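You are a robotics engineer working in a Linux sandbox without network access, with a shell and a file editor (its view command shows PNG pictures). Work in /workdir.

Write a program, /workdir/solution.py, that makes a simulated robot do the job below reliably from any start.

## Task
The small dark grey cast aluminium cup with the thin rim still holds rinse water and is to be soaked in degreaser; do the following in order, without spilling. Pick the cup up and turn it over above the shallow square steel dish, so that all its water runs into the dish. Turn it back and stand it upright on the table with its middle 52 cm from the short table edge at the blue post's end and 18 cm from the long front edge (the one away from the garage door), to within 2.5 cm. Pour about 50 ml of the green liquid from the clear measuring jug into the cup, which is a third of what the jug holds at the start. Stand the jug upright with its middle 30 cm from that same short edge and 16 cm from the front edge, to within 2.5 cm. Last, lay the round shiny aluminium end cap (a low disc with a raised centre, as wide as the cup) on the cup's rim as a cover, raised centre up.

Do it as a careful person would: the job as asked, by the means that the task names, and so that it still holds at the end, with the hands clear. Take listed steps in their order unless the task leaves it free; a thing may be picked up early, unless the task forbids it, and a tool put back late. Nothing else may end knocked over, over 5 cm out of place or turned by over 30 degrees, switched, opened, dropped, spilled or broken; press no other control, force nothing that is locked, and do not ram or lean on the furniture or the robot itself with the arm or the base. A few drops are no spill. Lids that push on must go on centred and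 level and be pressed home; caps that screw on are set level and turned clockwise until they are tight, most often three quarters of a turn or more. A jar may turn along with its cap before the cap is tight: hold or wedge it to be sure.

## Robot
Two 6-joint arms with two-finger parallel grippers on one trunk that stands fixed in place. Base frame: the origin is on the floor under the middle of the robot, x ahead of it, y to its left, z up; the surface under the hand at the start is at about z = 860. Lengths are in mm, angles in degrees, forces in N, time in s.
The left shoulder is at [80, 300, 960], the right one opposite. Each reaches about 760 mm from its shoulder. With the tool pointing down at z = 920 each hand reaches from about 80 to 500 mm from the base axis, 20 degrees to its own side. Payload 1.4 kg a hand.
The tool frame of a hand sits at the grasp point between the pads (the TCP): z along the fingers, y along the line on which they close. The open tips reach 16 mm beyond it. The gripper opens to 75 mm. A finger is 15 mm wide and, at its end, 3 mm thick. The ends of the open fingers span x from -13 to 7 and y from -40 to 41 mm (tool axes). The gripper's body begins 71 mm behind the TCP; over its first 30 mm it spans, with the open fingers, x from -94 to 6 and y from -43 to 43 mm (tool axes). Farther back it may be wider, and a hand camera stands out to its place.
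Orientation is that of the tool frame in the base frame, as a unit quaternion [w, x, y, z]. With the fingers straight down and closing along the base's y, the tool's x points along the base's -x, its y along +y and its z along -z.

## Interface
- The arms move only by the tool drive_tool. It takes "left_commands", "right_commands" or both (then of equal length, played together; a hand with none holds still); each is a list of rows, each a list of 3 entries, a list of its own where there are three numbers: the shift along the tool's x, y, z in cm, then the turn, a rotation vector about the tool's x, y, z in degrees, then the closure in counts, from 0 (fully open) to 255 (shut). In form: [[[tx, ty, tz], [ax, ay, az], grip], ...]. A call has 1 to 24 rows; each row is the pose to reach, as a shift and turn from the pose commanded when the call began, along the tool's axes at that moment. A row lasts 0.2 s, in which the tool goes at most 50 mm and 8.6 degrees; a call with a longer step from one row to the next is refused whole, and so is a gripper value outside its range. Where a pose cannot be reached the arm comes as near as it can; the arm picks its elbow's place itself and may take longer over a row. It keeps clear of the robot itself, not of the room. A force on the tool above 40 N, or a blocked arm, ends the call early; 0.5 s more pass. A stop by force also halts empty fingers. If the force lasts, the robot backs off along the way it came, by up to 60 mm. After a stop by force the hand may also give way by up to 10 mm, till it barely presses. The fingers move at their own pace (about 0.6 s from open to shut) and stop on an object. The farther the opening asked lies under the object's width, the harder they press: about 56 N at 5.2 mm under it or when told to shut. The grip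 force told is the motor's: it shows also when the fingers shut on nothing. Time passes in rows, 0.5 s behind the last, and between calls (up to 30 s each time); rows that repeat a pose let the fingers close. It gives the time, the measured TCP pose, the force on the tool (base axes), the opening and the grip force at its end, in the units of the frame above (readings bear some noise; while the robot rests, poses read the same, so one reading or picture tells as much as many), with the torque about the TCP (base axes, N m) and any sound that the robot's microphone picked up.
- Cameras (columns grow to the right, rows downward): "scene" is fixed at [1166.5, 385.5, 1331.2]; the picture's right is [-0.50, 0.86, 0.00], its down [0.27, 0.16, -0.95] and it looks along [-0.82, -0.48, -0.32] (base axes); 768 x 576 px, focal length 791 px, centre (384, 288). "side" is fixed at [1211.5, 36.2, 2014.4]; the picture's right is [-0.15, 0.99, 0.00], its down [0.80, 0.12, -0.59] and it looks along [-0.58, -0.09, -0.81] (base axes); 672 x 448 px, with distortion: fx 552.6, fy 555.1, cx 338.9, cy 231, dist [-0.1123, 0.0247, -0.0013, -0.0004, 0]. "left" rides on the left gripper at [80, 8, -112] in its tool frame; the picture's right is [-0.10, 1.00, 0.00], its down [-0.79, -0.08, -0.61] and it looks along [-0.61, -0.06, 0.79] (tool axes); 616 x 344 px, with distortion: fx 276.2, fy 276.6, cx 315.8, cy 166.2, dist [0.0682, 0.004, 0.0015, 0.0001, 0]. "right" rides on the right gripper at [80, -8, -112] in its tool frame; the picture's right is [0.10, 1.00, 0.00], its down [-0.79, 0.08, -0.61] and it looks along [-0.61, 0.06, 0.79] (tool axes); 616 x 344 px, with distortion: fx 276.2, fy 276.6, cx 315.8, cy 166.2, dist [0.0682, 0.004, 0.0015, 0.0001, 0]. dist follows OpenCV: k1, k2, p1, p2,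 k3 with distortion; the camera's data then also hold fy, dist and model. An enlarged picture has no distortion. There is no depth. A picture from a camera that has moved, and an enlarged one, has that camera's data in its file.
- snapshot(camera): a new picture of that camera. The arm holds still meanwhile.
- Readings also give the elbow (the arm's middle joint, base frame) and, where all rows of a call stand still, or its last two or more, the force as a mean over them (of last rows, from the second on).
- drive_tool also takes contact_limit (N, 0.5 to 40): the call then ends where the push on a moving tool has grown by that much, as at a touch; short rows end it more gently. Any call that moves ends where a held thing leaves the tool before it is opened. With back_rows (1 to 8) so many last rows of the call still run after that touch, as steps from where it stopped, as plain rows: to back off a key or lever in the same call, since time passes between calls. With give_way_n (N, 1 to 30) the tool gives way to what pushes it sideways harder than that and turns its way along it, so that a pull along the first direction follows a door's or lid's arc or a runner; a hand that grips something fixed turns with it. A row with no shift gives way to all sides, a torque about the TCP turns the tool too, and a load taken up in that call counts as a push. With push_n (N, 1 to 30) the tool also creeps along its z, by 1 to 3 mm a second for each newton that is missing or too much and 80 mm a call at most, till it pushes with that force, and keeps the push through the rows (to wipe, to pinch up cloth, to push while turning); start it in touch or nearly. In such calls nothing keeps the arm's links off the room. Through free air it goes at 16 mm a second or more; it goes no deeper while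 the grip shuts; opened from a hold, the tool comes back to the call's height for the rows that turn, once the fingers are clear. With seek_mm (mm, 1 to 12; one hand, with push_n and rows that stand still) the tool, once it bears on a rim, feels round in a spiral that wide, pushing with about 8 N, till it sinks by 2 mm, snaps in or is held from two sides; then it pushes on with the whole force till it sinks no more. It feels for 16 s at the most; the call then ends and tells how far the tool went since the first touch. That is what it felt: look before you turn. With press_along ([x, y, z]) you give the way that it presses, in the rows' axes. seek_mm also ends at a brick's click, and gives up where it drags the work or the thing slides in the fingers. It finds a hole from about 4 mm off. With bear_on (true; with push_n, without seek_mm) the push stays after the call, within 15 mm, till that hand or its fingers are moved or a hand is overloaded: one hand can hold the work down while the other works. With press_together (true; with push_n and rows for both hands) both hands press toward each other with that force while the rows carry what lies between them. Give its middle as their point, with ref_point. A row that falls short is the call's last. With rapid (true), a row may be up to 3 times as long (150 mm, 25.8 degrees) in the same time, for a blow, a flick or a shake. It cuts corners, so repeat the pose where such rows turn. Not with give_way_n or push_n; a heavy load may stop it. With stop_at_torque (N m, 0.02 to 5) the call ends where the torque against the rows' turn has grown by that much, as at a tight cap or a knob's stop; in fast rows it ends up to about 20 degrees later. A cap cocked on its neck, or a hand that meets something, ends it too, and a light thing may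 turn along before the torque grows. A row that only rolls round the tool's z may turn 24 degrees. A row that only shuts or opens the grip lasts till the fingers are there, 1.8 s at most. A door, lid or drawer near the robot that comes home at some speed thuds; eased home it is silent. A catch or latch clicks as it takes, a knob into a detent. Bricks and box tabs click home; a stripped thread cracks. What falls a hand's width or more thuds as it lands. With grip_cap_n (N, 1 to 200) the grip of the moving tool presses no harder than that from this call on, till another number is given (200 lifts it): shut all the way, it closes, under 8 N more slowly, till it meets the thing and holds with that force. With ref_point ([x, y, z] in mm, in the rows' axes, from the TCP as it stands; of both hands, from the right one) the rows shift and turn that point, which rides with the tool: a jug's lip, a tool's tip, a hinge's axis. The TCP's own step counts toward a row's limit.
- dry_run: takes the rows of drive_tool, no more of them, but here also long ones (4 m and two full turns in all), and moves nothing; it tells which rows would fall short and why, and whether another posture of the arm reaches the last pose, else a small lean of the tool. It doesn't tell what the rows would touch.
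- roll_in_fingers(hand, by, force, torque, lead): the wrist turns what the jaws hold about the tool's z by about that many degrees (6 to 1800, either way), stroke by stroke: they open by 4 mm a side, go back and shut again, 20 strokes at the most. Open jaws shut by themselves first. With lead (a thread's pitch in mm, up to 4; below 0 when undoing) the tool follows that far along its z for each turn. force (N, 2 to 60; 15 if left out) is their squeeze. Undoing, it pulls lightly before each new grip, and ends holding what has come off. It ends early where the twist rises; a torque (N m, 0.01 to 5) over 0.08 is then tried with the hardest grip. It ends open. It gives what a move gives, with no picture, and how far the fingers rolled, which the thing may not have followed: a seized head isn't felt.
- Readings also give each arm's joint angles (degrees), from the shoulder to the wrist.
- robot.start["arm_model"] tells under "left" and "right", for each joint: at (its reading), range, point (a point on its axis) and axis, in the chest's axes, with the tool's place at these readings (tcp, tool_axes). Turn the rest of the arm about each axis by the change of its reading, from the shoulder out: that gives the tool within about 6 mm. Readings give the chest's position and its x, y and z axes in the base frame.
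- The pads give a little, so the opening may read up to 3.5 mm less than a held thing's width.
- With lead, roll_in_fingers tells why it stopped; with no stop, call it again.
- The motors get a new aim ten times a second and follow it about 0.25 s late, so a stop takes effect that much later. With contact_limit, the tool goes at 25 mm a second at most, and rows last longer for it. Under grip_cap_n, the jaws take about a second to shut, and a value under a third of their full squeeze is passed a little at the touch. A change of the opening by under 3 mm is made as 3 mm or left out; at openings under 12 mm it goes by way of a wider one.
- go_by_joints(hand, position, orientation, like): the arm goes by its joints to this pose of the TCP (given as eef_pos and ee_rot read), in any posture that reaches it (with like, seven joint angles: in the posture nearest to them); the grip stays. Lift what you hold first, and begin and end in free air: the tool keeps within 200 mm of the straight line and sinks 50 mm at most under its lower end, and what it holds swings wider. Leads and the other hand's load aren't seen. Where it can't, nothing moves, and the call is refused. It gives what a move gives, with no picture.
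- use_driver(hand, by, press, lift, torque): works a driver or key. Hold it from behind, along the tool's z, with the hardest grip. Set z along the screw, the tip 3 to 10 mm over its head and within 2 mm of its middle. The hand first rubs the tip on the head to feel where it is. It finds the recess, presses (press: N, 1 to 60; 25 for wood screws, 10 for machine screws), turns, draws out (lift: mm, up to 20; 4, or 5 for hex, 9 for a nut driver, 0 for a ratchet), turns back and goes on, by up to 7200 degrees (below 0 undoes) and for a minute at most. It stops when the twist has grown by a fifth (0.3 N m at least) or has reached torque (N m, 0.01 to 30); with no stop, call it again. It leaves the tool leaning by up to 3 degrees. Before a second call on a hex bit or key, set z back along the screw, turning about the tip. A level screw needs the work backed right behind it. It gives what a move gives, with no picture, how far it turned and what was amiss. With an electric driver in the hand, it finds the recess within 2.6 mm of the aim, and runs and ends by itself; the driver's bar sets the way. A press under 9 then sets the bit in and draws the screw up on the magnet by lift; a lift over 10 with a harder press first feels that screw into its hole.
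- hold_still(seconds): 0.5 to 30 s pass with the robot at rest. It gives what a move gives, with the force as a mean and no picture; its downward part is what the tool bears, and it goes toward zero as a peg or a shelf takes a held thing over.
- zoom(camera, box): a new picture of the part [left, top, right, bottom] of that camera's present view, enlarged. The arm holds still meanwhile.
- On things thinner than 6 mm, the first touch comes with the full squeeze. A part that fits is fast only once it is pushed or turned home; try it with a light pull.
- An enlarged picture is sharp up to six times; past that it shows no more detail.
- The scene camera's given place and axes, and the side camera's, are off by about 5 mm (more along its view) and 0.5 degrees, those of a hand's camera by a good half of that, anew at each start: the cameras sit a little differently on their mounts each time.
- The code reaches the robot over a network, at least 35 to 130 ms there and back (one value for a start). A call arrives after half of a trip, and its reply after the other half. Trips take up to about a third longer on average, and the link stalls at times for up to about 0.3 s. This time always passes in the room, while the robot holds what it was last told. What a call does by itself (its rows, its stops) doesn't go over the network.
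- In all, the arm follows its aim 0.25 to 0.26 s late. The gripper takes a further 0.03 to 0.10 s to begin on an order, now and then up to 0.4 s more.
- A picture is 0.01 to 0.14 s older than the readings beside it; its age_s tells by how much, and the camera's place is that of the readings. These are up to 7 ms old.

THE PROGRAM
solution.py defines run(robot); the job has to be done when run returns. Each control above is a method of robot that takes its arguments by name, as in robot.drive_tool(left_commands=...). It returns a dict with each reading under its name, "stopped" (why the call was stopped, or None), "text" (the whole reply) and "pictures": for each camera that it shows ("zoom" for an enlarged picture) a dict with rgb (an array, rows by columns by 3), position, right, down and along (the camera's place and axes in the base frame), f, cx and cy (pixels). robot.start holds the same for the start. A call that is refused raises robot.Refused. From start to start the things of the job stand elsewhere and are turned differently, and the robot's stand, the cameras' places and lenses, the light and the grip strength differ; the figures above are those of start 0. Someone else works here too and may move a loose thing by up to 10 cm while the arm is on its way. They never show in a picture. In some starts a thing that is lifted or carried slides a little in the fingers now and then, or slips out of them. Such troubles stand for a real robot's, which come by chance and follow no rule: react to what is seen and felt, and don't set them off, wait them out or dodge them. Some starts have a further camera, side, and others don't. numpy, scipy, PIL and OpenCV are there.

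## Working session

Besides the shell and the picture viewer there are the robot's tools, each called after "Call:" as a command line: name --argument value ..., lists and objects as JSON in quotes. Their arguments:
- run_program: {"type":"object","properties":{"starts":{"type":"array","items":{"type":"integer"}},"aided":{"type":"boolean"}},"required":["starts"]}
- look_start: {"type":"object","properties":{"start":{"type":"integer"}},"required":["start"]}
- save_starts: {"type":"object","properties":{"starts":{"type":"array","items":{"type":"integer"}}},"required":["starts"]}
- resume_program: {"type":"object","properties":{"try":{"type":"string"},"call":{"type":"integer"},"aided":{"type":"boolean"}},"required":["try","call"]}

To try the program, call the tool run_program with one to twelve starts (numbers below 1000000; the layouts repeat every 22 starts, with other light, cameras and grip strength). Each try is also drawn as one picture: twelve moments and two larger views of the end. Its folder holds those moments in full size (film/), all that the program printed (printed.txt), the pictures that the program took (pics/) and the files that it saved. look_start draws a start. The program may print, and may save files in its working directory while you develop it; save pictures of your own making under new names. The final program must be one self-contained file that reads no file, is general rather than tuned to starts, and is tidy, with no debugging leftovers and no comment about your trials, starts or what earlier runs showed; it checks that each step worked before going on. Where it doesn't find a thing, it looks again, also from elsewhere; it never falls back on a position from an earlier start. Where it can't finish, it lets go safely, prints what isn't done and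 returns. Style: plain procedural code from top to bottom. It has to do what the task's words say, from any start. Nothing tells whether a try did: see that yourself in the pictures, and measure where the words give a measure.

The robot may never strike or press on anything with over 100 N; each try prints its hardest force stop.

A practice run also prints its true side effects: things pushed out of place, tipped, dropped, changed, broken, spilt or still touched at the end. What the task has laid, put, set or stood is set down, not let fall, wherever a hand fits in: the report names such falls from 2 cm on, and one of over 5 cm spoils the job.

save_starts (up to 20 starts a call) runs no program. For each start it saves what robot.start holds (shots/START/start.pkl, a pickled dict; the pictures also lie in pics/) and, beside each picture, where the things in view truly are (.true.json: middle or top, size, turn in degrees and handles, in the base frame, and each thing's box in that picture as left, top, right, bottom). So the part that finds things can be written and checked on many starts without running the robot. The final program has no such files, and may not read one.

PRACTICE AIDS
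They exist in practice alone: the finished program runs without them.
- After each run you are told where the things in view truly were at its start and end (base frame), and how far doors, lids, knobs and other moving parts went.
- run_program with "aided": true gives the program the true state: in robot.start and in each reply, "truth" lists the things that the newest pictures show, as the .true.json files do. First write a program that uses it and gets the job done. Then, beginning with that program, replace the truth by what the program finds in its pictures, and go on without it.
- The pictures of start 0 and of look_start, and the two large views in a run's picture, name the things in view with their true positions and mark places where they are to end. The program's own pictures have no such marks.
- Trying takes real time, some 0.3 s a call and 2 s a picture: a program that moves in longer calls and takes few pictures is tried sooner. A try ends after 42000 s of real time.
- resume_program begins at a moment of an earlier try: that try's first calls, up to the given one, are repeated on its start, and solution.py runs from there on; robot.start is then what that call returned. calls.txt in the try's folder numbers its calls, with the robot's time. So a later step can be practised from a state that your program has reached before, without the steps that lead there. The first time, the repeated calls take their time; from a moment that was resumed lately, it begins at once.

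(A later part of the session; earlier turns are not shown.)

```bash
cd /workdir/dev && ls && wc -l src/* && cat build.sh && cat src/10_head.py src/20_arm.py
```

```text
aik.py
base.py
build.sh
e1.py
e2.py
e3.py
e4.py
ed.py
geo1.py
geo2.py
geo3.py
geo4.py
geo5.py
hooks.py
keep
manh.py
off.py
ortho.py
piv.py
piv2.py
piv3.py
raw.py
search1.py
search2.py
show.py
sm.py
sp.py
src
t_all.py
t_cal.py
t_cap.py
t_find.py
t_jl.py
t_jug.py
t_kin.py
t_lev.py
t_ortho.py
t_plan.py
t_seat.py
t_sv.py
t_trav.py
t_vis.py
t_watch.py
tile.py
v
vis0.py
x1.py
x2.py
x3.py
x4.py
x5.py
x6.py
x7.py
x8.py
x9.py
  185 src/10_head.py
  367 src/20_arm.py
  368 src/30_see.py
  202 src/40_find.py
  184 src/50_hold.py
  109 src/60_pour.py
  238 src/70_job.py
 1653 total
#!/bin/sh
# usage: build.sh [dev tail files...]  -> /workdir/solution.py ; /tmp/lib/sol.py (importable)
cd /workdir/dev; mkdir -p /tmp/lib
cat src/*.py > /tmp/lib/sol.py
cat src/*.py "$@" > /workdir/solution.py
python -m py_compile /workdir/solution.py && echo built $(wc -l < /workdir/solution.py) lines
"""Empty the cup into the dish, stand it at its place, pour degreaser in and cover it.

All seeing is done with the hand cameras, by fitting the outlines of the things to the edges in
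the pictures. A Kalman filter learns how far each arm's readings are off from those fits and from
the room's straight lines. Lengths are in mm and angles in degrees. A pose is (position, axes). A
thing's own frame has its origin in the middle of its foot, and the jug's x points at its spout.
"""
import itertools
from contextlib import suppress

import cv2
import numpy as np
from scipy.ndimage import maximum_filter
from scipy.spatial import KDTree
from scipy.spatial.transform import Rotation

TABLE = 860.0
HANDS = ("left", "right")
OTHER = {"left": "right", "right": "left"}
X, Y, Z = np.eye(3)

# Goals, as distances from the table's front edge and from its short edge.
GOALS = {"cup": (180.0, 520.0), "jug": (160.0, 300.0)}
GOAL_TRIM = {"cup": 5.0, "jug": 12.0}
DOSE_ML = 50.0
ENOUGH_ML = 43.0

# The room that each thing takes up, as upright cylinders: x, y, radius, bottom, top.
SOLIDS = {
    "cup": [(0, 0, 31, 0, 55)],
    "cap": [(0, 0, 31, 0, 16)],
    "dish": [(0, 0, 62, 0, 12)] + [(x, y, 24, 0, 12) for x in (-38, 38) for y in (-38, 38)],
    "jug": [(0, 0, 53, 0, 40), (0, 0, 57, 55, 95), (0, 0, 60, 110, 145), (62, 0, 8, 143, 145),
            (56, 0, 8, 130, 134), (-72, 0, 13, 125, 140), (-92, 0, 12, 30, 140)],
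}
HEIGHT = {"cup": 55.0, "cap": 15.0, "dish": 12.0, "jug": 145.0}
# Balls that cover a finger (y from its pad) and the rest of the hand: x, y, z, radius.
FINGER_BALLS = np.array([(1, 2, 11, 6), (-1, 3, -2, 8), (-2, 4, -16, 9), (-19, 4, -16, 9),
                         (-6, 7, -36, 13), (-36, 7, -36, 13), (-8, 11, -56, 16),
                         (-44, 11, -56, 16), (-79, 11, -60, 16)], float)
BODY_BALLS = np.array([(x, y, -86, 25) for x in (-17, -71) for y in (-26, 26)]
                      + [(80, 0, -112, 20), (40, 0, -128, 18), (-44, 0, -130, 36),
                         (-44, 0, -175, 42), (-100, 0, -166, 36)], float)

# Where the filter keeps its unknowns. Per arm: six joint offsets, the shift of the camera on its
# mount and the shift of the arm's base. Per thing, and for the table's corner: x and y.
SLOTS = {"left": slice(0, 12), "right": slice(12, 24), "cup": slice(24, 26), "cap": slice(26, 28),
         "dish": slice(28, 30), "jug": slice(30, 32), "corner": slice(32, 34)}
ARM_DOUBT = np.array([0.6, 0.7, 0.7, 3, 3, 3, 4, 4, 4, 30, 30, 30])
TIP_DOUBT = 3.0
ARM_DRIFT = np.array([0.08, 0.05, 0.05, 0.15, 0.15, 0.2, 0, 0, 0, 0.4, 0.4, 0.4])
FINGER_BIAS = np.array([-2.9, -1.1, 0.1])

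# Commands lead the joints by a slack for sag and friction. The part for friction is the push.
MOST_SLACK = np.array([2.5, 4, 4, 7, 7, 7])
MOST_PUSH = np.array([0.17, 0.45, 0.32, 0.35, 0.2, 0.25])

# Views of the table: swing towards the other arm, reach, height and pitch of the hand.
VIEWS = {"left": [(0, 320, 250, 30), (32, 330, 250, 26), (-15, 220, 200, 8), (10, 210, 200, 8)],
         "right": [(32, 330, 250, 26), (0, 320, 250, 30), (15, 250, 220, 16), (0, 210, 200, 8)]}
MORE_VIEWS = [(-12, 280, 230, 24), (14, 340, 260, 26), (45, 300, 240, 20), (22, 220, 200, 8)]
PARKED = (-15, 220, 210, 10)
WATCHER = {"jug": "left", "dish": "right", "cup": "right", "cap": "right"}
LEAST_SEEN = 0.22
GOOD_FIT = {"cup": 0.45, "cap": 0.42, "dish": 0.38, "jug": 0.27}

# Grips: pitches of the fingers, best first; openings before and during the hold.
PITCHES = {"cup": (52, 55, 58, 48, 44), "cap": (45, 48, 51, 54, 40, 35), "jug": (66, 70, 62)}
WIDE = {"cup": 75, "cap": 75, "jug": 30}
HELD = {"cup": (57, 65), "cap": (41, 47), "jug": (6, 14)}
CARRIER = {"cup": "right", "cap": "right", "jug": "left"}
SEAT_DOUBT = {"cup": (1.2, 1.2, 1.2, 0.6, 2, 0), "cap": (1.2, 1.2, 1.2, 0.4, 1, 0),
              "jug": (2, 2, 2, 3, 3, 3)}
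LIKELY_SLIDE = {"cup": 8, "cap": 0, "jug": 8}
MOST_SLIDE = {"cup": 10, "cap": 6, "jug": 18}
LOAD_DOUBT = {"cup": 0.4, "cap": 0.2, "jug": 1.0}
CARRY_PACE = 0.5
CARRY_ROOM = {"cup": 14, "cap": 18, "jug": 20}
TIPPING_ROOM = {"cup": (11, 9), "jug": (14, 5)}
HAND_ROOM = 22
MOST_LEAN = 14

SPOUT = np.array([70.0, 0, 144])
JUG_SHRINK = np.array([0.987] * 3 + [1] * 3)
SCALE_MARKS = (120.4, 107.0, 93.5, 79.7, 65.2, 50.4, 34.7)
CUP_BORE = 28.0
CUP_FLOOR = 7.0
CAP_FLANGE = 8.0

# The full jug begins to pour at ONSET, and each further degree frees so many ml. A brisk tip
# from BRINK and back lets a share of that run out.
BRINK = 61.0
ONSET = 68.4
ML_PER_DEGREE = 9.2
SHARE = 0.72

link = {}
arms = {}
belief = {}
headings = {}
progress = {}


class Trouble(Exception):
    """A step has not gone as planned."""


# ---------------------------------------------------------------- geometry

def turn(vector):
    """Rotation matrices from rotation vectors."""
    vector = np.asarray(vector, float)
    matrices = Rotation.from_rotvec(vector.reshape(-1, 3), degrees=True).as_matrix()
    return matrices.reshape(vector.shape + (3,))


def about(axis, angle):
    return turn(np.asarray(angle, float)[..., None] * axis)


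def turn_vector(matrix):
    return Rotation.from_matrix(matrix).as_rotvec(degrees=True)


def apply(matrix, vector):
    return (matrix @ np.asarray(vector, float)[..., None])[..., 0]


def length(vector):
    return np.linalg.norm(vector, axis=-1)


def unit(vector):
    return vector / (length(vector)[..., None] + 1e-12)


def level(azimuth):
    """The horizontal unit vector with that azimuth."""
    angle = np.radians(azimuth)
    return np.stack([np.cos(angle), np.sin(angle), 0 * angle], -1)


def azimuth_of(vector):
    return np.degrees(np.arctan2(vector[..., 1], vector[..., 0]))


def tilt_of(axes):
    return np.degrees(np.arccos(np.clip(axes[..., 2, 2], -1, 1)))


def wrapped(angle):
    return (angle + 180) % 360 - 180


def tool_axes(azimuth, pitch):
    """The fingers point towards the azimuth, raised by pitch from straight down."""
    return about(Z, azimuth) @ about(Y, 180 - np.asarray(pitch, float))


def compose(outer, inner):
    return outer[0] + apply(outer[1], inner[0]), outer[1] @ inner[1]


def inverse(pose):
    back = np.swapaxes(pose[1], -1, -2)
    return -apply(back, pose[0]), back


def shifted(pose, shift):
    return pose[0] + shift, pose[1]


def eased(count):
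    """So many shares that lead from 0 to 1, setting off and ending gently."""
    return (1 - np.cos(np.pi * np.arange(1, count + 1) / count)) / 2


def between(start, end):
    """Closely spaced poses on the straight way from one pose to another."""
    swing = turn_vector(end[1] @ start[1].T)
    count = 2 + int(max(length(end[0] - start[0]) / 8, length(swing) / 3))
    share = np.linspace(0, 1, count)[:, None]
    return start[0] + share * (end[0] - start[0]), turn(share * swing) @ start[1]


# ---------------------------------------------------------------- the arms

def set_up(robot):
    link.update(robot=robot, readings=robot.start)
    headings.clear()
    progress.clear()
    doubt = np.r_[ARM_DOUBT, ARM_DOUBT, np.full(10, 1000.0)]
    belief.update(mean=np.zeros(len(doubt)), cov=np.diag(doubt ** 2))
    for hand in HANDS:
        model = robot.start["arm_model"][hand]
        used = [0, 1, 3, 4, 5, 6]
        points = np.array(model["point"])[used] + robot.start["chest position"]
        at = np.array(model["at"])[used]
        axes = Rotation.from_matrix(np.array(model["tool_axes"]).T).as_matrix()
        tcp = np.array(model["tcp"]) + robot.start["chest position"]
        wrist = points[5] + axes[:, 2] * ((points[4] - points[5]) @ axes[:, 2])
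        outward = np.cross(model["axis"][1], Z)
        forearm = points[3] - points[2]
        picture = robot.start["pictures"][hand]
        arms[hand] = {
            "base": np.r_[points[0, :2], points[1, 2]],
            "offset": (points[1] - points[0]) @ outward,
            "links": (length(points[2] - points[1]), length(forearm), length(wrist - points[3])),
            "bend": np.degrees(np.arctan2(forearm @ outward, forearm[2])) - at[1] - at[2],
            "wrist": axes.T @ (wrist - tcp),
            "range": np.array(model["range"])[used] - np.array([0, 0, 0, 0, 90, 0])[:, None],
            "mount": compose(inverse(read_pose(hand)), camera_pose(picture)),
            "commanded": read_pose(hand),
            "slack": np.zeros(6),
            "push": np.zeros(6),
            "grip": 0,
            "load": None,
            "way": None,
        }
        tip = read_pose(hand)
        rows = np.zeros((3, len(doubt)))
        rows[:, SLOTS[hand]] = (corrected(hand, tip, np.eye(12))[0] - tip[0]).T
        learn(rows, np.zeros(3), TIP_DOUBT ** 2 * np.eye(3))


def read_pose(hand):
    w, x, y, z = link["readings"][hand + "_ee_rot"]
    return np.array(link["readings"][hand + "_eef_pos"]), Rotation.from_quat([x, y, z, w]).as_matrix()


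def opening(hand):
    return link["readings"][hand + "_opening"]


def skeleton(hand, joints):
    """The tool's pose, the elbow and the end of the forearm at these joint angles."""
    arm = arms[hand]
    yaw, shoulder, elbow, pitch, swivel, roll = np.moveaxis(joints, -1, 0)
    plane = about(Z, yaw)
    points = [arm["base"] + arm["offset"] * plane[..., 0]]
    leans = (shoulder, shoulder + elbow + arm["bend"], shoulder + elbow + pitch)
    for size, lean in zip(arm["links"], leans):
        points.append(points[-1] + size * (plane @ about(Y, lean))[..., 2])
    axes = plane @ about(Y, leans[2]) @ about(X, -swivel) @ about(Z, roll)
    return (points[3] - axes @ arm["wrist"], axes), points[1], points[2]


def forward(hand, joints):
    return skeleton(hand, joints)[0]


def backward(hand, pose):
    """Joint angles for a pose of the tool, and by how many degrees they stay inside their range."""
    arm = arms[hand]
    position, axes = pose
    upper, fore, last = arm["links"]
    wrist = position + axes @ arm["wrist"] - arm["base"]
    yaw = azimuth_of(wrist)
    local = about(Z, -yaw) @ axes
    lean = np.arctan2(local[..., 0, 2], local[..., 2, 2]) % (2 * np.pi)
    out = length(wrist[..., :2]) - arm["offset"] - last * np.sin(lean)
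    up = wrist[..., 2] - last * np.cos(lean)
    stretch = (out ** 2 + up ** 2 - upper ** 2 - fore ** 2) / (2 * upper * fore)
    fold = np.arccos(np.clip(stretch, -1, 1))
    shoulder = np.arctan2(out, up) - np.arctan2(fore * np.sin(fold), upper + fore * np.cos(fold))
    across = np.cos(lean)[..., None] * local[..., 0, :] - np.sin(lean)[..., None] * local[..., 2, :]
    elbow = fold - np.radians(arm["bend"])
    joints = wrapped(np.degrees(np.stack([
        np.radians(yaw), shoulder, elbow, lean - shoulder - elbow,
        np.arcsin(np.clip(local[..., 1, 2], -1, 1)), np.arctan2(-across[..., 1], across[..., 0])], -1)))
    spare = np.minimum(joints - arm["range"][:, 0], arm["range"][:, 1] - joints).min(-1)
    return joints, np.minimum(spare, np.where(stretch > 1, 100 * (1 - stretch), np.degrees(fold)) - 10)


def errors_of(hand):
    return belief["mean"][SLOTS[hand]]


def corrected(hand, pose, errors):
    """Where the tool truly is when its pose reads as given."""
    position, axes = forward(hand, backward(hand, pose)[0] + errors[..., :6])
    return position + errors[..., 9:], axes


def joints_for(hand, pose):
    """The joint readings at which the tool truly has this pose, and their spare range."""
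    errors = errors_of(hand)
    joints = backward(hand, shifted(pose, -errors[9:]))[0] - errors[:6]
    spare = np.minimum(backward(hand, shifted(pose, -errors[9:]))[1],
                       backward(hand, forward(hand, joints))[1])
    return joints, spare


def true_pose(hand):
    return corrected(hand, read_pose(hand), errors_of(hand))


def aimed_joints(hand):
    return backward(hand, arms[hand]["commanded"])[0] - arms[hand]["slack"]


def aimed_pose(hand):
    return corrected(hand, forward(hand, aimed_joints(hand)), errors_of(hand))


def bearing(hand, point):
    return azimuth_of(point - arms[hand]["base"])


def send(hand, poses, **options):
    """Play commanded poses, one a row. Tells why the call ended early, or gives None."""
    arm = arms[hand]
    shifts, swings = compose(inverse(arm["commanded"]), poses)
    rows = [[(shift / 10).tolist(), swing.tolist(), arm["grip"]]
            for shift, swing in zip(shifts, turn_vector(swings))]
    link["readings"] = reply = link["robot"].drive_tool(**{hand + "_commands": rows}, **options)
    reason = reply["stopped"] or next((key for key in reply if "out of reach" in key), None)
    arm["commanded"] = read_pose(hand) if reason else (poses[0][-1], poses[1][-1])
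    if reason:
        arm.update(slack=np.zeros(6), push=np.zeros(6))
    return reason


def play(hand, joints):
    reason = send(hand, forward(hand, joints))
    if reason:
        raise Trouble(f"the {hand} arm stopped: {reason}")


def drive(hand, joints, pace=1.0):
    """Go through a list of joint readings, easing in and out of each call."""
    arm = arms[hand]
    commands = [backward(hand, arm["commanded"])[0]]
    for wanted, step in zip(joints, np.diff(np.vstack([aimed_joints(hand), joints]), axis=0)):
        push = np.clip(arm["push"] + 2 * step, -MOST_PUSH, MOST_PUSH)
        arm.update(slack=arm["slack"] + push - arm["push"], push=push)
        commands.append(wanted + arm["slack"])
    joints = np.array(commands)
    positions, axes = forward(hand, joints)
    swings = length(turn_vector(axes[1:] @ np.swapaxes(axes[:-1], 1, 2)))
    steps = np.maximum(length(np.diff(positions, axis=0)) / 28, swings / 5) / pace + 1e-6
    marks = np.r_[0, np.cumsum(steps)]
    calls = int(np.ceil(marks[-1] / 23))
    rows = int(np.ceil(marks[-1] / calls)) + 1
    for call in range(calls):
        wanted = (call + eased(rows)) * marks[-1] / calls
        play(hand, np.array([np.interp(wanted, marks, angles) for angles in joints.T]).T)


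def take_up_slack(hand, share):
    """Add part of what the joints lag behind their aim to all further commands."""
    arm = arms[hand]
    more = share * (aimed_joints(hand) - backward(hand, read_pose(hand))[0])
    arm.update(slack=np.clip(arm["slack"] + more, -MOST_SLACK, MOST_SLACK),
               push=np.clip(arm["push"] + more, -MOST_PUSH, MOST_PUSH))


def settle(hand):
    """Make up for the sag and friction of the joints. A stretched arm holds its height less well."""
    wanted = aimed_joints(hand)
    goal = forward(hand, wanted)
    tolerance = [1.2, 1.2, np.interp(backward(hand, goal)[1], [6, 30], [4, 1.8])]
    for _ in range(4):
        position, axes = read_pose(hand)
        if length((position - goal[0]) / tolerance) < 1 and length(turn_vector(axes @ goal[1].T)) < 0.8:
            return
        take_up_slack(hand, 0.8)
        drive(hand, wanted[None], 0.3)


def relax(hand):
    """Go to the same aim without making up for a load."""
    wanted = aimed_joints(hand)
    arms[hand].update(slack=np.zeros(6), push=np.zeros(6))
    drive(hand, wanted[None], 0.1)


def follow(hand, poses, pace=1.0):
    joints, spare = joints_for(hand, poses)
    if spare.min() < min(0, spare[0] - 1):
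        raise Trouble(f"the {hand} arm cannot reach that far")
    drive(hand, joints, pace)


def pitched(hand, pose, most):
    """Poses pitched up round the TCP by as little as gives the joints room, but at most so far."""
    leans = np.arange(0, most, 0.5)
    position = pose[0][..., None, :]
    turned = about(level(bearing(hand, position) - 90), leans) @ pose[1][..., None, :, :]
    best = (np.minimum(joints_for(hand, (position, turned))[1], 6) - 0.1 * leans).argmax(-1)
    return pose[0], np.take_along_axis(turned, best[..., None, None, None], -3)[..., 0, :, :]


def go_straight(hand, pose, pace=1.0):
    follow(hand, pitched(hand, between(aimed_pose(hand), pose), MOST_LEAN), pace)


def set_grip(hand, width, **options):
    """Move the fingers to an opening, with the arm at rest."""
    arms[hand]["grip"] = int(np.clip(round(255 * (1 - width / 75)), 0, 255))
    position, axes = arms[hand]["commanded"]
    send(hand, (np.array([position] * 3), np.array([axes] * 3)), **options)


# ---------------------------------------------------------------- keeping clear

def foot_of(name):
    return np.r_[belief["mean"][SLOTS[name]], TABLE + progress.get(name + " raised", 0)]


def pose_of(name):
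    return foot_of(name), about(Z, headings[name])


def hull_points(name, pose):
    """Points all round a thing that has this pose."""
    points = np.vstack([[x, y, z] + radius * level(np.arange(0.0, 360, 30 if radius > 30 else 90))
                        for x, y, radius, bottom, top in SOLIDS[name] for z in np.linspace(bottom, top, 3)])
    return pose[0][..., None, :] + points @ np.swapaxes(pose[1], -1, -2)


def gap_to_things(centres, radii, skip=()):
    """The least distance from a set of balls to the things on the table."""
    gap = np.full(centres.shape[:-2], 1000.0)
    for name in headings:
        if name in skip or any(arm["load"] and arm["load"][0] == name for arm in arms.values()):
            continue
        for x, y, radius, _, height in SOLIDS[name]:
            middle = foot_of(name) + about(Z, headings[name]) @ [x, y, 0]
            aside = length((centres - middle)[..., :2]) - radius
            above = centres[..., 2] - middle[2] - height
            outside = np.hypot(np.maximum(aside, 0), np.maximum(above, 0))
            gap = np.minimum(gap, (outside + np.minimum(np.maximum(aside, above), 0) - radii).min(-1))
    return gap


def arm_balls(hand, pose, width):
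    """Centres and radii of balls that cover the hand and the forearm."""
    pad = FINGER_BALLS + [0, width / 2, 0, 0]
    balls = np.vstack([pad, pad * [1, -1, 1, 1], BODY_BALLS])
    centres = pose[0][..., None, :] + balls[:, :3] @ np.swapaxes(pose[1], -1, -2)
    _, elbow, end = skeleton(hand, backward(hand, pose)[0])
    forearm = np.stack([end + share * (elbow - end) for share in np.linspace(0, 1, 5)], -2)
    return np.concatenate([centres, forearm], -2), np.r_[balls[:, 3], np.full(5, 43.0)]


def room_taken(hand, poses):
    """One list of the balls that an arm and its load fill at some poses."""
    centres, radii = arm_balls(hand, poses, opening(hand))
    if arms[hand]["load"]:
        name, seat = arms[hand]["load"]
        points = hull_points(name, compose(poses, seat))
        centres, radii = np.concatenate([centres, points], -2), np.r_[radii, np.full(points.shape[-2], 8.0)]
    return centres.reshape(-1, 3), np.resize(radii, centres.size // 3)


def gap_to_balls(centres, radii, others):
    gaps = [KDTree(others[0][others[1] == radius]).query(centres)[0] - radius for radius in set(others[1])]
    return (np.min(gaps, axis=0) - radii).min(-1)


def hand_gap(hand, pose, width, skip=()):
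    """The least distance from the hand and forearm to the table, the things and the other arm."""
    centres, radii = arm_balls(hand, pose, width)
    return np.min([gap_to_things(centres, radii, skip), (centres[..., 2] - radii).min(-1) - TABLE,
                   gap_to_balls(centres, radii, room_taken(OTHER[hand], true_pose(OTHER[hand]))) - 10], axis=0)


def thing_gap(name, pose, skip=()):
    """The least distance from a carried thing to the table and the things on it."""
    points = hull_points(name, pose)
    return np.minimum(gap_to_things(points, 0, skip + (name,)), points[..., 2].min(-1) - TABLE)


def gap_at(hand, pose):
    gap = hand_gap(hand, pose, opening(hand))
    if arms[hand]["load"]:
        name, seat = arms[hand]["load"]
        gap = np.minimum(gap, thing_gap(name, compose(pose, seat)) + HAND_ROOM - CARRY_ROOM[name])
    return gap


def joint_line(first, last):
    return np.linspace(first, last, 2 + int(np.abs(last - first).max() / 1.5))


def ways_between(hand, start, goal):
    """Lists of joint readings that lead to a pose: ever higher ways, then detours near the robot.

    A load stays upright, and goes round a thing rather than over it.
    """
    (first, spare), (last, last_spare) = joints_for(hand, start), joints_for(hand, goal)
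    bulges = (0, 50, 120) if arms[hand]["load"] else (0,)
    for lift, bulge in itertools.product((0, 8, 16, 30, 55, 80, 120, 160, 200), bulges):
        top = min(start[0][2], goal[0][2]) + lift
        corners = [shifted(pose, Z * max(0, top - pose[0][2])) for pose in (start, goal)]
        up, across, down = (between(a, b) for a, b in zip([start] + corners, corners + [goal]))
        if bulge:
            to_edge = compose(across, arms[hand]["load"][1])[0][:, 0] - foot_of("corner")[0] - 58
            nearer = np.clip(to_edge, 0, bulge * np.sin(np.linspace(0, np.pi, len(to_edge))))
            across = shifted(across, -nearer[:, None] * X)
        legs = [joints_for(hand, pitched(hand, leg, MOST_LEAN)) for leg in (up, across, down)]
        if not arms[hand]["load"]:
            legs[1] = joint_line(legs[0][0][-1], legs[2][0][0]), legs[2][1][:1]
        if np.concatenate([leg[1] for leg in legs]).min() >= min(0, spare - 1):
            yield np.vstack([leg[0] for leg in legs])
    if last_spare > 0 and not arms[hand]["load"]:
        views = itertools.product(range(-20, 41, 15), (200, 280, 360), (200, 270, 340), (10, 30, 50))
        stops = [joints_for(hand, polar_pose(hand, *view))[0] for view in views]
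        for stop in sorted(stops, key=lambda stop: length(stop - first) + length(stop - last)):
            yield np.vstack([joint_line(first, stop), joint_line(stop, last)])


def travel(hand, goal, pace=1.0):
    """Go to a pose on the first way that keeps clear of everything known."""
    start, goal, best = aimed_pose(hand), pitched(hand, goal, MOST_LEAN), (-14, None)
    for joints in ways_between(hand, start, goal):
        poses = corrected(hand, forward(hand, joints), errors_of(hand))
        gap = gap_at(hand, poses)
        needed = np.minimum(gap[0] + 0.3 * length(poses[0] - start[0]),
                            gap[-1] + 0.3 * length(poses[0] - goal[0]))
        surplus = (gap - np.minimum(needed, HAND_ROOM)).min()
        if surplus > best[0]:
            best = surplus, joints
        if surplus > -2:
            break
    if best[1] is None:
        raise Trouble(f"the {hand} arm has no clear way")
    drive(hand, best[1], pace)


def park(hand):
    travel(hand, polar_pose(hand, *PARKED))


def park_both():
    for hand in HANDS:
        park(hand)


def rise(hand):
    """Lift the hand straight up, to well above the things."""
    start = aimed_pose(hand)
    if start[0][2] < TABLE + 180:
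        follow(hand, pitched(hand, between(start, shifted(start, (TABLE + 190 - start[0][2]) * Z)), 60))


def polar_pose(hand, inward, reach, height, pitch):
    """A pose straight out from the shoulder, swung inwards."""
    azimuth = -inward if hand == "left" else inward
    position = arms[hand]["base"] * [1, 1, 0] + reach * level(float(azimuth)) + (TABLE + height) * Z
    return pitched(hand, (position, tool_axes(azimuth, pitch)), 40)
```

```bash
cd /workdir/dev && cat src/50_hold.py
```

```text
# ---------------------------------------------------------------- picking up and setting down

def held_pose(hand):
    return compose(true_pose(hand), arms[hand]["load"][1])


def holding(hand, pose):
    """The tool's pose that brings the held thing to a pose."""
    return compose(pose, inverse(arms[hand]["load"][1]))


def resting(hand, foot, upright):
    """The tool's pose that brings the held thing down on a spot, leaning if the arm's reach needs it."""
    name, seat = arms[hand]["load"]
    axes = pitched(hand, holding(hand, (foot, upright)), MOST_LEAN)[1] @ seat[1]
    return holding(hand, (foot + SOLIDS[name][0][2] * length(axes[:2, 2]) * Z, axes))


def in_fingers(hand):
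    least, most = HELD[arms[hand]["load"][0]]
    return least < opening(hand) < most


def check_seat(hand):
    """Measure how the held thing sits in the fingers, and tell whether it is still held well.

    The jug is seen by the other hand's camera.
    """
    arm = arms[hand]
    name = arm["load"][0]
    if not in_fingers(hand):
        raise Trouble(f"the {name} is not between the fingers")
    shot, outline, doubt = look(OTHER[hand] if name == "jug" else hand), OUTLINES[name], np.array(SEAT_DOUBT[name])
    firm, pivot = compose(true_pose(hand), arm["firm seat"]), inverse(arm["firm seat"])[0]
    slide = LIKELY_SLIDE[name] * np.eye(6)[2]
    slid = fit(shot, outline, shifted(held_pose(hand), -slide[:3]), 3 * doubt + slide, 2000, pivot=pivot)[0]
    close = enlarge(shot, np.vstack([hull_points(name, firm), hull_points(name, slid)]), 12)
    firm, slid = (fit(close, outline, pose, doubt, 2000, pivot=pivot) for pose in (firm, slid))
    has_slid = slid[1] > firm[1] + 0.07
    pose, quality, seen = slid if has_slid else firm
    if quality < GOOD_FIT[name] or seen < LEAST_SEEN:
        return False
    arm["load"] = name, compose(inverse(true_pose(hand)), pose)
    if has_slid:
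        arm["firm seat"] = arm["load"][1]
    return abs(inverse(arm["load"][1])[0][2] - arm["grip height"]) < MOST_SLIDE[name]


def grasp_on(name, pitch):
    """The tool's pose in the thing's own frame when it grips it."""
    axes = tool_axes(-90 if name == "jug" else 0, pitch)
    if name == "cap":
        return np.array([1, 0, CAP_FLANGE]) - apply(axes, [7, 0, 16]), axes
    return np.broadcast_to([-95.0, -4, 72] if name == "jug" else [3.0, 0, 36], axes.shape[:-1]), axes


def ease(hand, name, pose, skip, backs):
    """How much room the hand has on its straight way to a pose, in the joints and on the table.

    The cap needs a steady hand, and so more room in the joints.
    """
    rooms = []
    for back in backs:
        near = pitched(hand, shifted(pose, 8 * Z - back * pose[1][..., 2]), MOST_LEAN)
        spare = joints_for(hand, near)[1] * (0.5 if name == "cap" else 1.5)
        lean = np.abs(tilt_of(near[1]) - tilt_of(pose[1]))
        rooms.append(np.minimum(spare, hand_gap(hand, near, WIDE[name], skip)) - 0.4 * lean)
    return np.min(rooms, axis=0)


def plan_grasp(hand, name, destination):
    """The best pitch and heading for gripping a thing that has to go to that destination."""
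    pitches = np.array(PITCHES[name], float)[:, None]
    sides = np.arange(-45.0, 46, 5)
    grasp = grasp_on(name, pitches + 0 * sides)
    facing = bearing(hand, foot_of(name)) + sides if name != "jug" else headings[name] + 0 * sides
    room = ease(hand, name, compose((foot_of(name), about(Z, facing)), grasp), (name,), (0, 40, 80, 120))
    facing_there = bearing(hand, destination) + sides + (90 if name == "jug" else 0)
    there = compose((destination, about(Z, facing_there)), grasp)
    room = np.minimum(room, ease(hand, name, there, (name, "cup"), (0, 40)).max(1)[:, None])
    merit = np.minimum(room, 14) - 0.05 * np.abs(sides) - 0.1 * np.abs(pitches - pitches[0])
    row, column = np.unravel_index(merit.argmax(), merit.shape)
    if room[row, column] < -3:
        raise Trouble(f"there is no room to grip the {name}")
    return pitches[row, 0], facing[column]


def watch_jug(foot):
    watch("right", foot + 80 * Z, 95, 35, 400, keep_off=room_taken("left", true_pose("left")))


def pick_up(hand, name, destination):
    pitch, facing = plan_grasp(hand, name, destination)
    grasp = grasp_on(name, pitch)
    set_grip(hand, WIDE[name])
    for back in (120, 55, 0):
        upright = about(Z, headings[name] if name == "jug" else facing)
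        tool = compose((foot_of(name), upright), grasp)
        pose = shifted(tool, 10 * Z * (name == "cap") - back * tool[1][:, 2])
        if back == 120:
            travel(hand, pose)
        else:
            go_straight(hand, pose, 0.5)
        settle(hand)
        if (back or name != "jug") and not sight(hand, name):
            raise Trouble(f"the {name} is not where it was")
    if name == "cap":
        set_grip(hand, 54)
        go_straight(hand, compose((foot_of(name) - 6 * Z, upright), grasp), 0.1)
    set_grip(hand, 0)
    seat = compose(inverse(true_pose(hand)), (foot_of(name), upright))
    arms[hand].update({"load": (name, seat), "firm seat": seat, "grip height": grasp[0][2]})
    if not in_fingers(hand):
        raise Trouble(f"the fingers have missed the {name}")
    if name == "jug":
        watch_jug(foot_of(name))
    elif check_seat(hand):
        arms[hand]["firm seat"] = arms[hand]["load"][1]
    go_straight(hand, shifted(true_pose(hand), (CARRY_ROOM[name] + 2) * Z), 0.2)
    loosen(hand, LOAD_DOUBT[name] * np.array([0, 0.3, 0.3, 1, 1, 1, 0, 0, 0, 0, 0, 0]))
    settle(hand)
    if not check_seat(hand):
        lower(hand, foot_of(name), upright)
        raise Trouble(f"the {name} has not come up well with the fingers")


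def plan_landing(hand, foot, skip=()):
    """The axes with which the held thing is best set down there."""
    name = arms[hand]["load"][0]
    sides = np.arange(-45.0, 46, 5)
    facing = sides + (headings[name] if name == "jug" else bearing(hand, foot))
    room = ease(hand, name, holding(hand, (foot, about(Z, facing))), skip, (0, 40, 80))
    return about(Z, facing[(np.minimum(room, 14) - 0.05 * np.abs(sides)).argmax()])


def free_spot(name, wished, most):
    """The place nearest to a wished one, and at most so far off, where a thing has room to stand."""
    offsets = np.vstack([reach * level(np.arange(0.0, 360, 30)) for reach in np.linspace(0, most, 7)])
    room = gap_to_things((wished + offsets)[:, None], SOLIDS[name][0][2], (name,))
    room = np.minimum(room, wished[0] + offsets[:, 0] - foot_of("corner")[0] - 70)
    best = (np.minimum(room, 30) - 10 * length(offsets) / most).argmax()
    if room[best] < 3:
        raise Trouble(f"there is no room to stand the {name}")
    return wished + offsets[best]


def let_go(hand):
    name, pose = arms[hand]["load"][0], held_pose(hand)
    arms[hand].update(load=None, way=None)
    if name == "cap":
        progress["cap raised"] = HEIGHT["cup"] * (length((pose[0] - foot_of("cup"))[:2]) < 30)
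    set_grip(hand, min(opening(hand) + 5, 75))
    if name == "cap":
        go_straight(hand, shifted(aimed_pose(hand), 22 * Z), 0.2)
    set_grip(hand, WIDE[name])
    forget(name, pose[0])
    headings[name] = azimuth_of(pose[1][:, 0])
    back_off(hand)


def back_off(hand):
    tool = aimed_pose(hand)
    go_straight(hand, shifted(tool, 4 * Z - 60 * tool[1][:, 2]), 0.4)


def lower(hand, foot, upright):
    go_straight(hand, resting(hand, foot - 4 * Z, upright), 0.08)
    relax(hand)
    let_go(hand)


def set_down(hand, foot):
    name = arms[hand]["load"][0]
    upright = plan_landing(hand, foot)
    travel(hand, resting(hand, foot + (CARRY_ROOM[name] + 4) * Z, upright), CARRY_PACE)
    if name == "jug":
        watch_jug(foot)
    check_seat(hand)
    go_straight(hand, resting(hand, foot + 10 * Z, upright), 0.2)
    settle(hand)
    check_seat(hand)
    lower(hand, foot, upright)
```

```bash
cd /workdir/dev && cat src/60_pour.py
```

```text
# ---------------------------------------------------------------- pouring
# A way of tipping is a dict: the rim point, the direction, and the rim point's place at each tilt.

def tipped(lip, place, direction, tilt):
    """The pose of a vessel tipped towards a direction, with a point of its rim held at a place."""
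    axes = turn(level(direction + 90) * np.asarray(tilt)[..., None]) @ about(Z, direction - azimuth_of(lip))
    return place - apply(axes, lip), axes


def lowest_way(hand, lip, direction, tilts, spots, heights):
    """The way on which the lip stays lowest over the spots, for as many tilts as the arm has room."""
    name = arms[hand]["load"][0]
    vessel = tipped(lip, spots[:, None] + heights[:, None] * Z, direction, tilts[:, None] + 0 * heights)
    tool, points = holding(hand, vessel), hull_points(name, vessel)
    spare = joints_for(hand, tool)[1]
    margin = np.interp(tilts, [30, 55], TIPPING_ROOM[name])[:, None]
    floor = TABLE + np.interp(tilts, [45, 60], [20, 13])[:, None]
    free = ((spare > 4) & (hand_gap(hand, tool, opening(hand)) > margin + 2)
            & (gap_to_things(points, 0) > margin) & (points[..., 2].min(-1) > floor))
    count = int(np.cumprod(free.any(1)).sum())
    lowest = free.argmax(1)[:count]
    return {"lip": lip, "direction": direction, "tilts": tilts[:count],
            "places": spots[:count] + heights[lowest, None] * Z, "spare": spare[np.arange(count), lowest]}


def plan_emptying(hand):
    """The way on which the cup turns farthest, low over the dish."""
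    def merit(way):
        return 4 * len(way["tilts"]) - 0.4 * way["places"][8:21, 2].mean()

    tilts = np.arange(0.0, 141, 5)
    ways = [lowest_way(hand, 30 * level(side) + HEIGHT["cup"] * Z, bearing(hand, foot_of("dish")) + swing,
                       tilts, foot_of("dish") + 0 * tilts[:, None], np.arange(28.0, 150, 3))
            for side in (-30.0, -40, -50, -60) for swing in (-65, -75, -85, -95, -105)]
    ways = [way for way in ways if 110 in way["tilts"]]
    if not ways:
        raise Trouble("the cup cannot be turned over above the dish")
    return max(ways, key=merit)


def plan_pouring(hand, directions):
    """The way on which the jug starts beside the cup and its spout comes low over it."""
    def merit(way):
        heights = way["places"][:, 2]
        return min(way["spare"].min(), 20) - heights[-4:].mean() - 0.3 * heights.mean() - 0.15 * way["direction"]

    tilts = np.arange(0.0, 86, 5)
    short = np.interp(tilts, [0, 45], [42, 12])[:, None]
    ways = [lowest_way(hand, SPOUT, direction, tilts, foot_of("cup") - short * level(direction),
                       np.arange(62.0, 240, 2)) for direction in directions]
    ways = [way for way in ways if 80 in way["tilts"]]
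    if not ways:
        raise Trouble("the jug cannot be brought over the cup")
    return max(ways, key=merit)


def tipping(hand, way, tilts):
    """The tool's poses at some tilts on a way of tipping."""
    places = np.stack([np.interp(tilts, way["tilts"], values) for values in way["places"].T], -1)
    return holding(hand, tipped(way["lip"], places, way["direction"], tilts))


def tip(hand, way, tilt, pace):
    """Tip the held vessel along its way, in stages, making up for the joints' lag after each."""
    arms[hand]["way"] = way
    now = tilt_of(compose(aimed_pose(hand), arms[hand]["load"][1])[1])
    stages = np.linspace(now, tilt, 2 + int(abs(tilt - now) / 12))
    fade = np.linspace(1, 0, 7)[:, None]
    for first, last in zip(stages, stages[1:]):
        if not in_fingers(hand):
            raise Trouble(f"the {arms[hand]['load'][0]} has left the fingers")
        take_up_slack(hand, 0.6)
        start, (positions, axes) = aimed_pose(hand), tipping(hand, way, np.linspace(first, last, 7))
        swing = turn_vector(start[1] @ axes[0].T)
        follow(hand, (positions + fade * (start[0] - positions[0]), turn(fade * swing) @ axes), pace)


def tip_briskly(hand, way, tilts):
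    """Tip the held vessel in one go, a tilt a row: a steady stream neither clings nor spatters."""
    take_up_slack(hand, 0.6)
    play(hand, joints_for(hand, tipping(hand, way, tilts))[0] + arms[hand]["slack"])


def right_again(hand):
    """Turn a tipped vessel upright."""
    tip(hand, arms[hand]["way"], 0, 0.4)
    arms[hand]["way"] = None
    settle(hand)


def liquid_level(shot, foot):
    """The height above the cup's foot at which the green ends on its far wall, or None."""
    heights = np.arange(9.0, 52, 0.5)
    sides = level(azimuth_of(foot - eye_pose(shot)[0]) + np.arange(-40.0, 41))
    image = np.log(cv2.GaussianBlur(shot["rgb"].astype(np.float32), (0, 0), 1) + 8)
    wall = sample(image, project(shot, foot + CUP_BORE * sides + heights[:, None, None] * Z))
    steps = np.convolve(np.median(wall @ [-1, 0.5, 0.5], axis=1), np.repeat([-1, 0, 1], [5, 1, 5]) / 5, "valid")
    peaks = (steps == maximum_filter(steps, 9)) & (steps > max(0.025, 0.5 * steps.max()))
    return heights[5:-5][peaks][-1] if peaks.any() else None


def measure_liquid(hand):
    """The ml of green liquid in the cup, or None if they cannot be seen."""
    close = enlarge(look(hand), hull_points("cup", pose_of("cup")), 10)
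    pose, quality, _ = fit(close, cup_outline, pose_of("cup"), [2, 2, 2, 0, 0, 0])
    height = liquid_level(close, pose[0]) if quality > GOOD_FIT["cup"] else None
    return None if height is None else np.pi * CUP_BORE ** 2 * (height - CUP_FLOOR) / 1000
```

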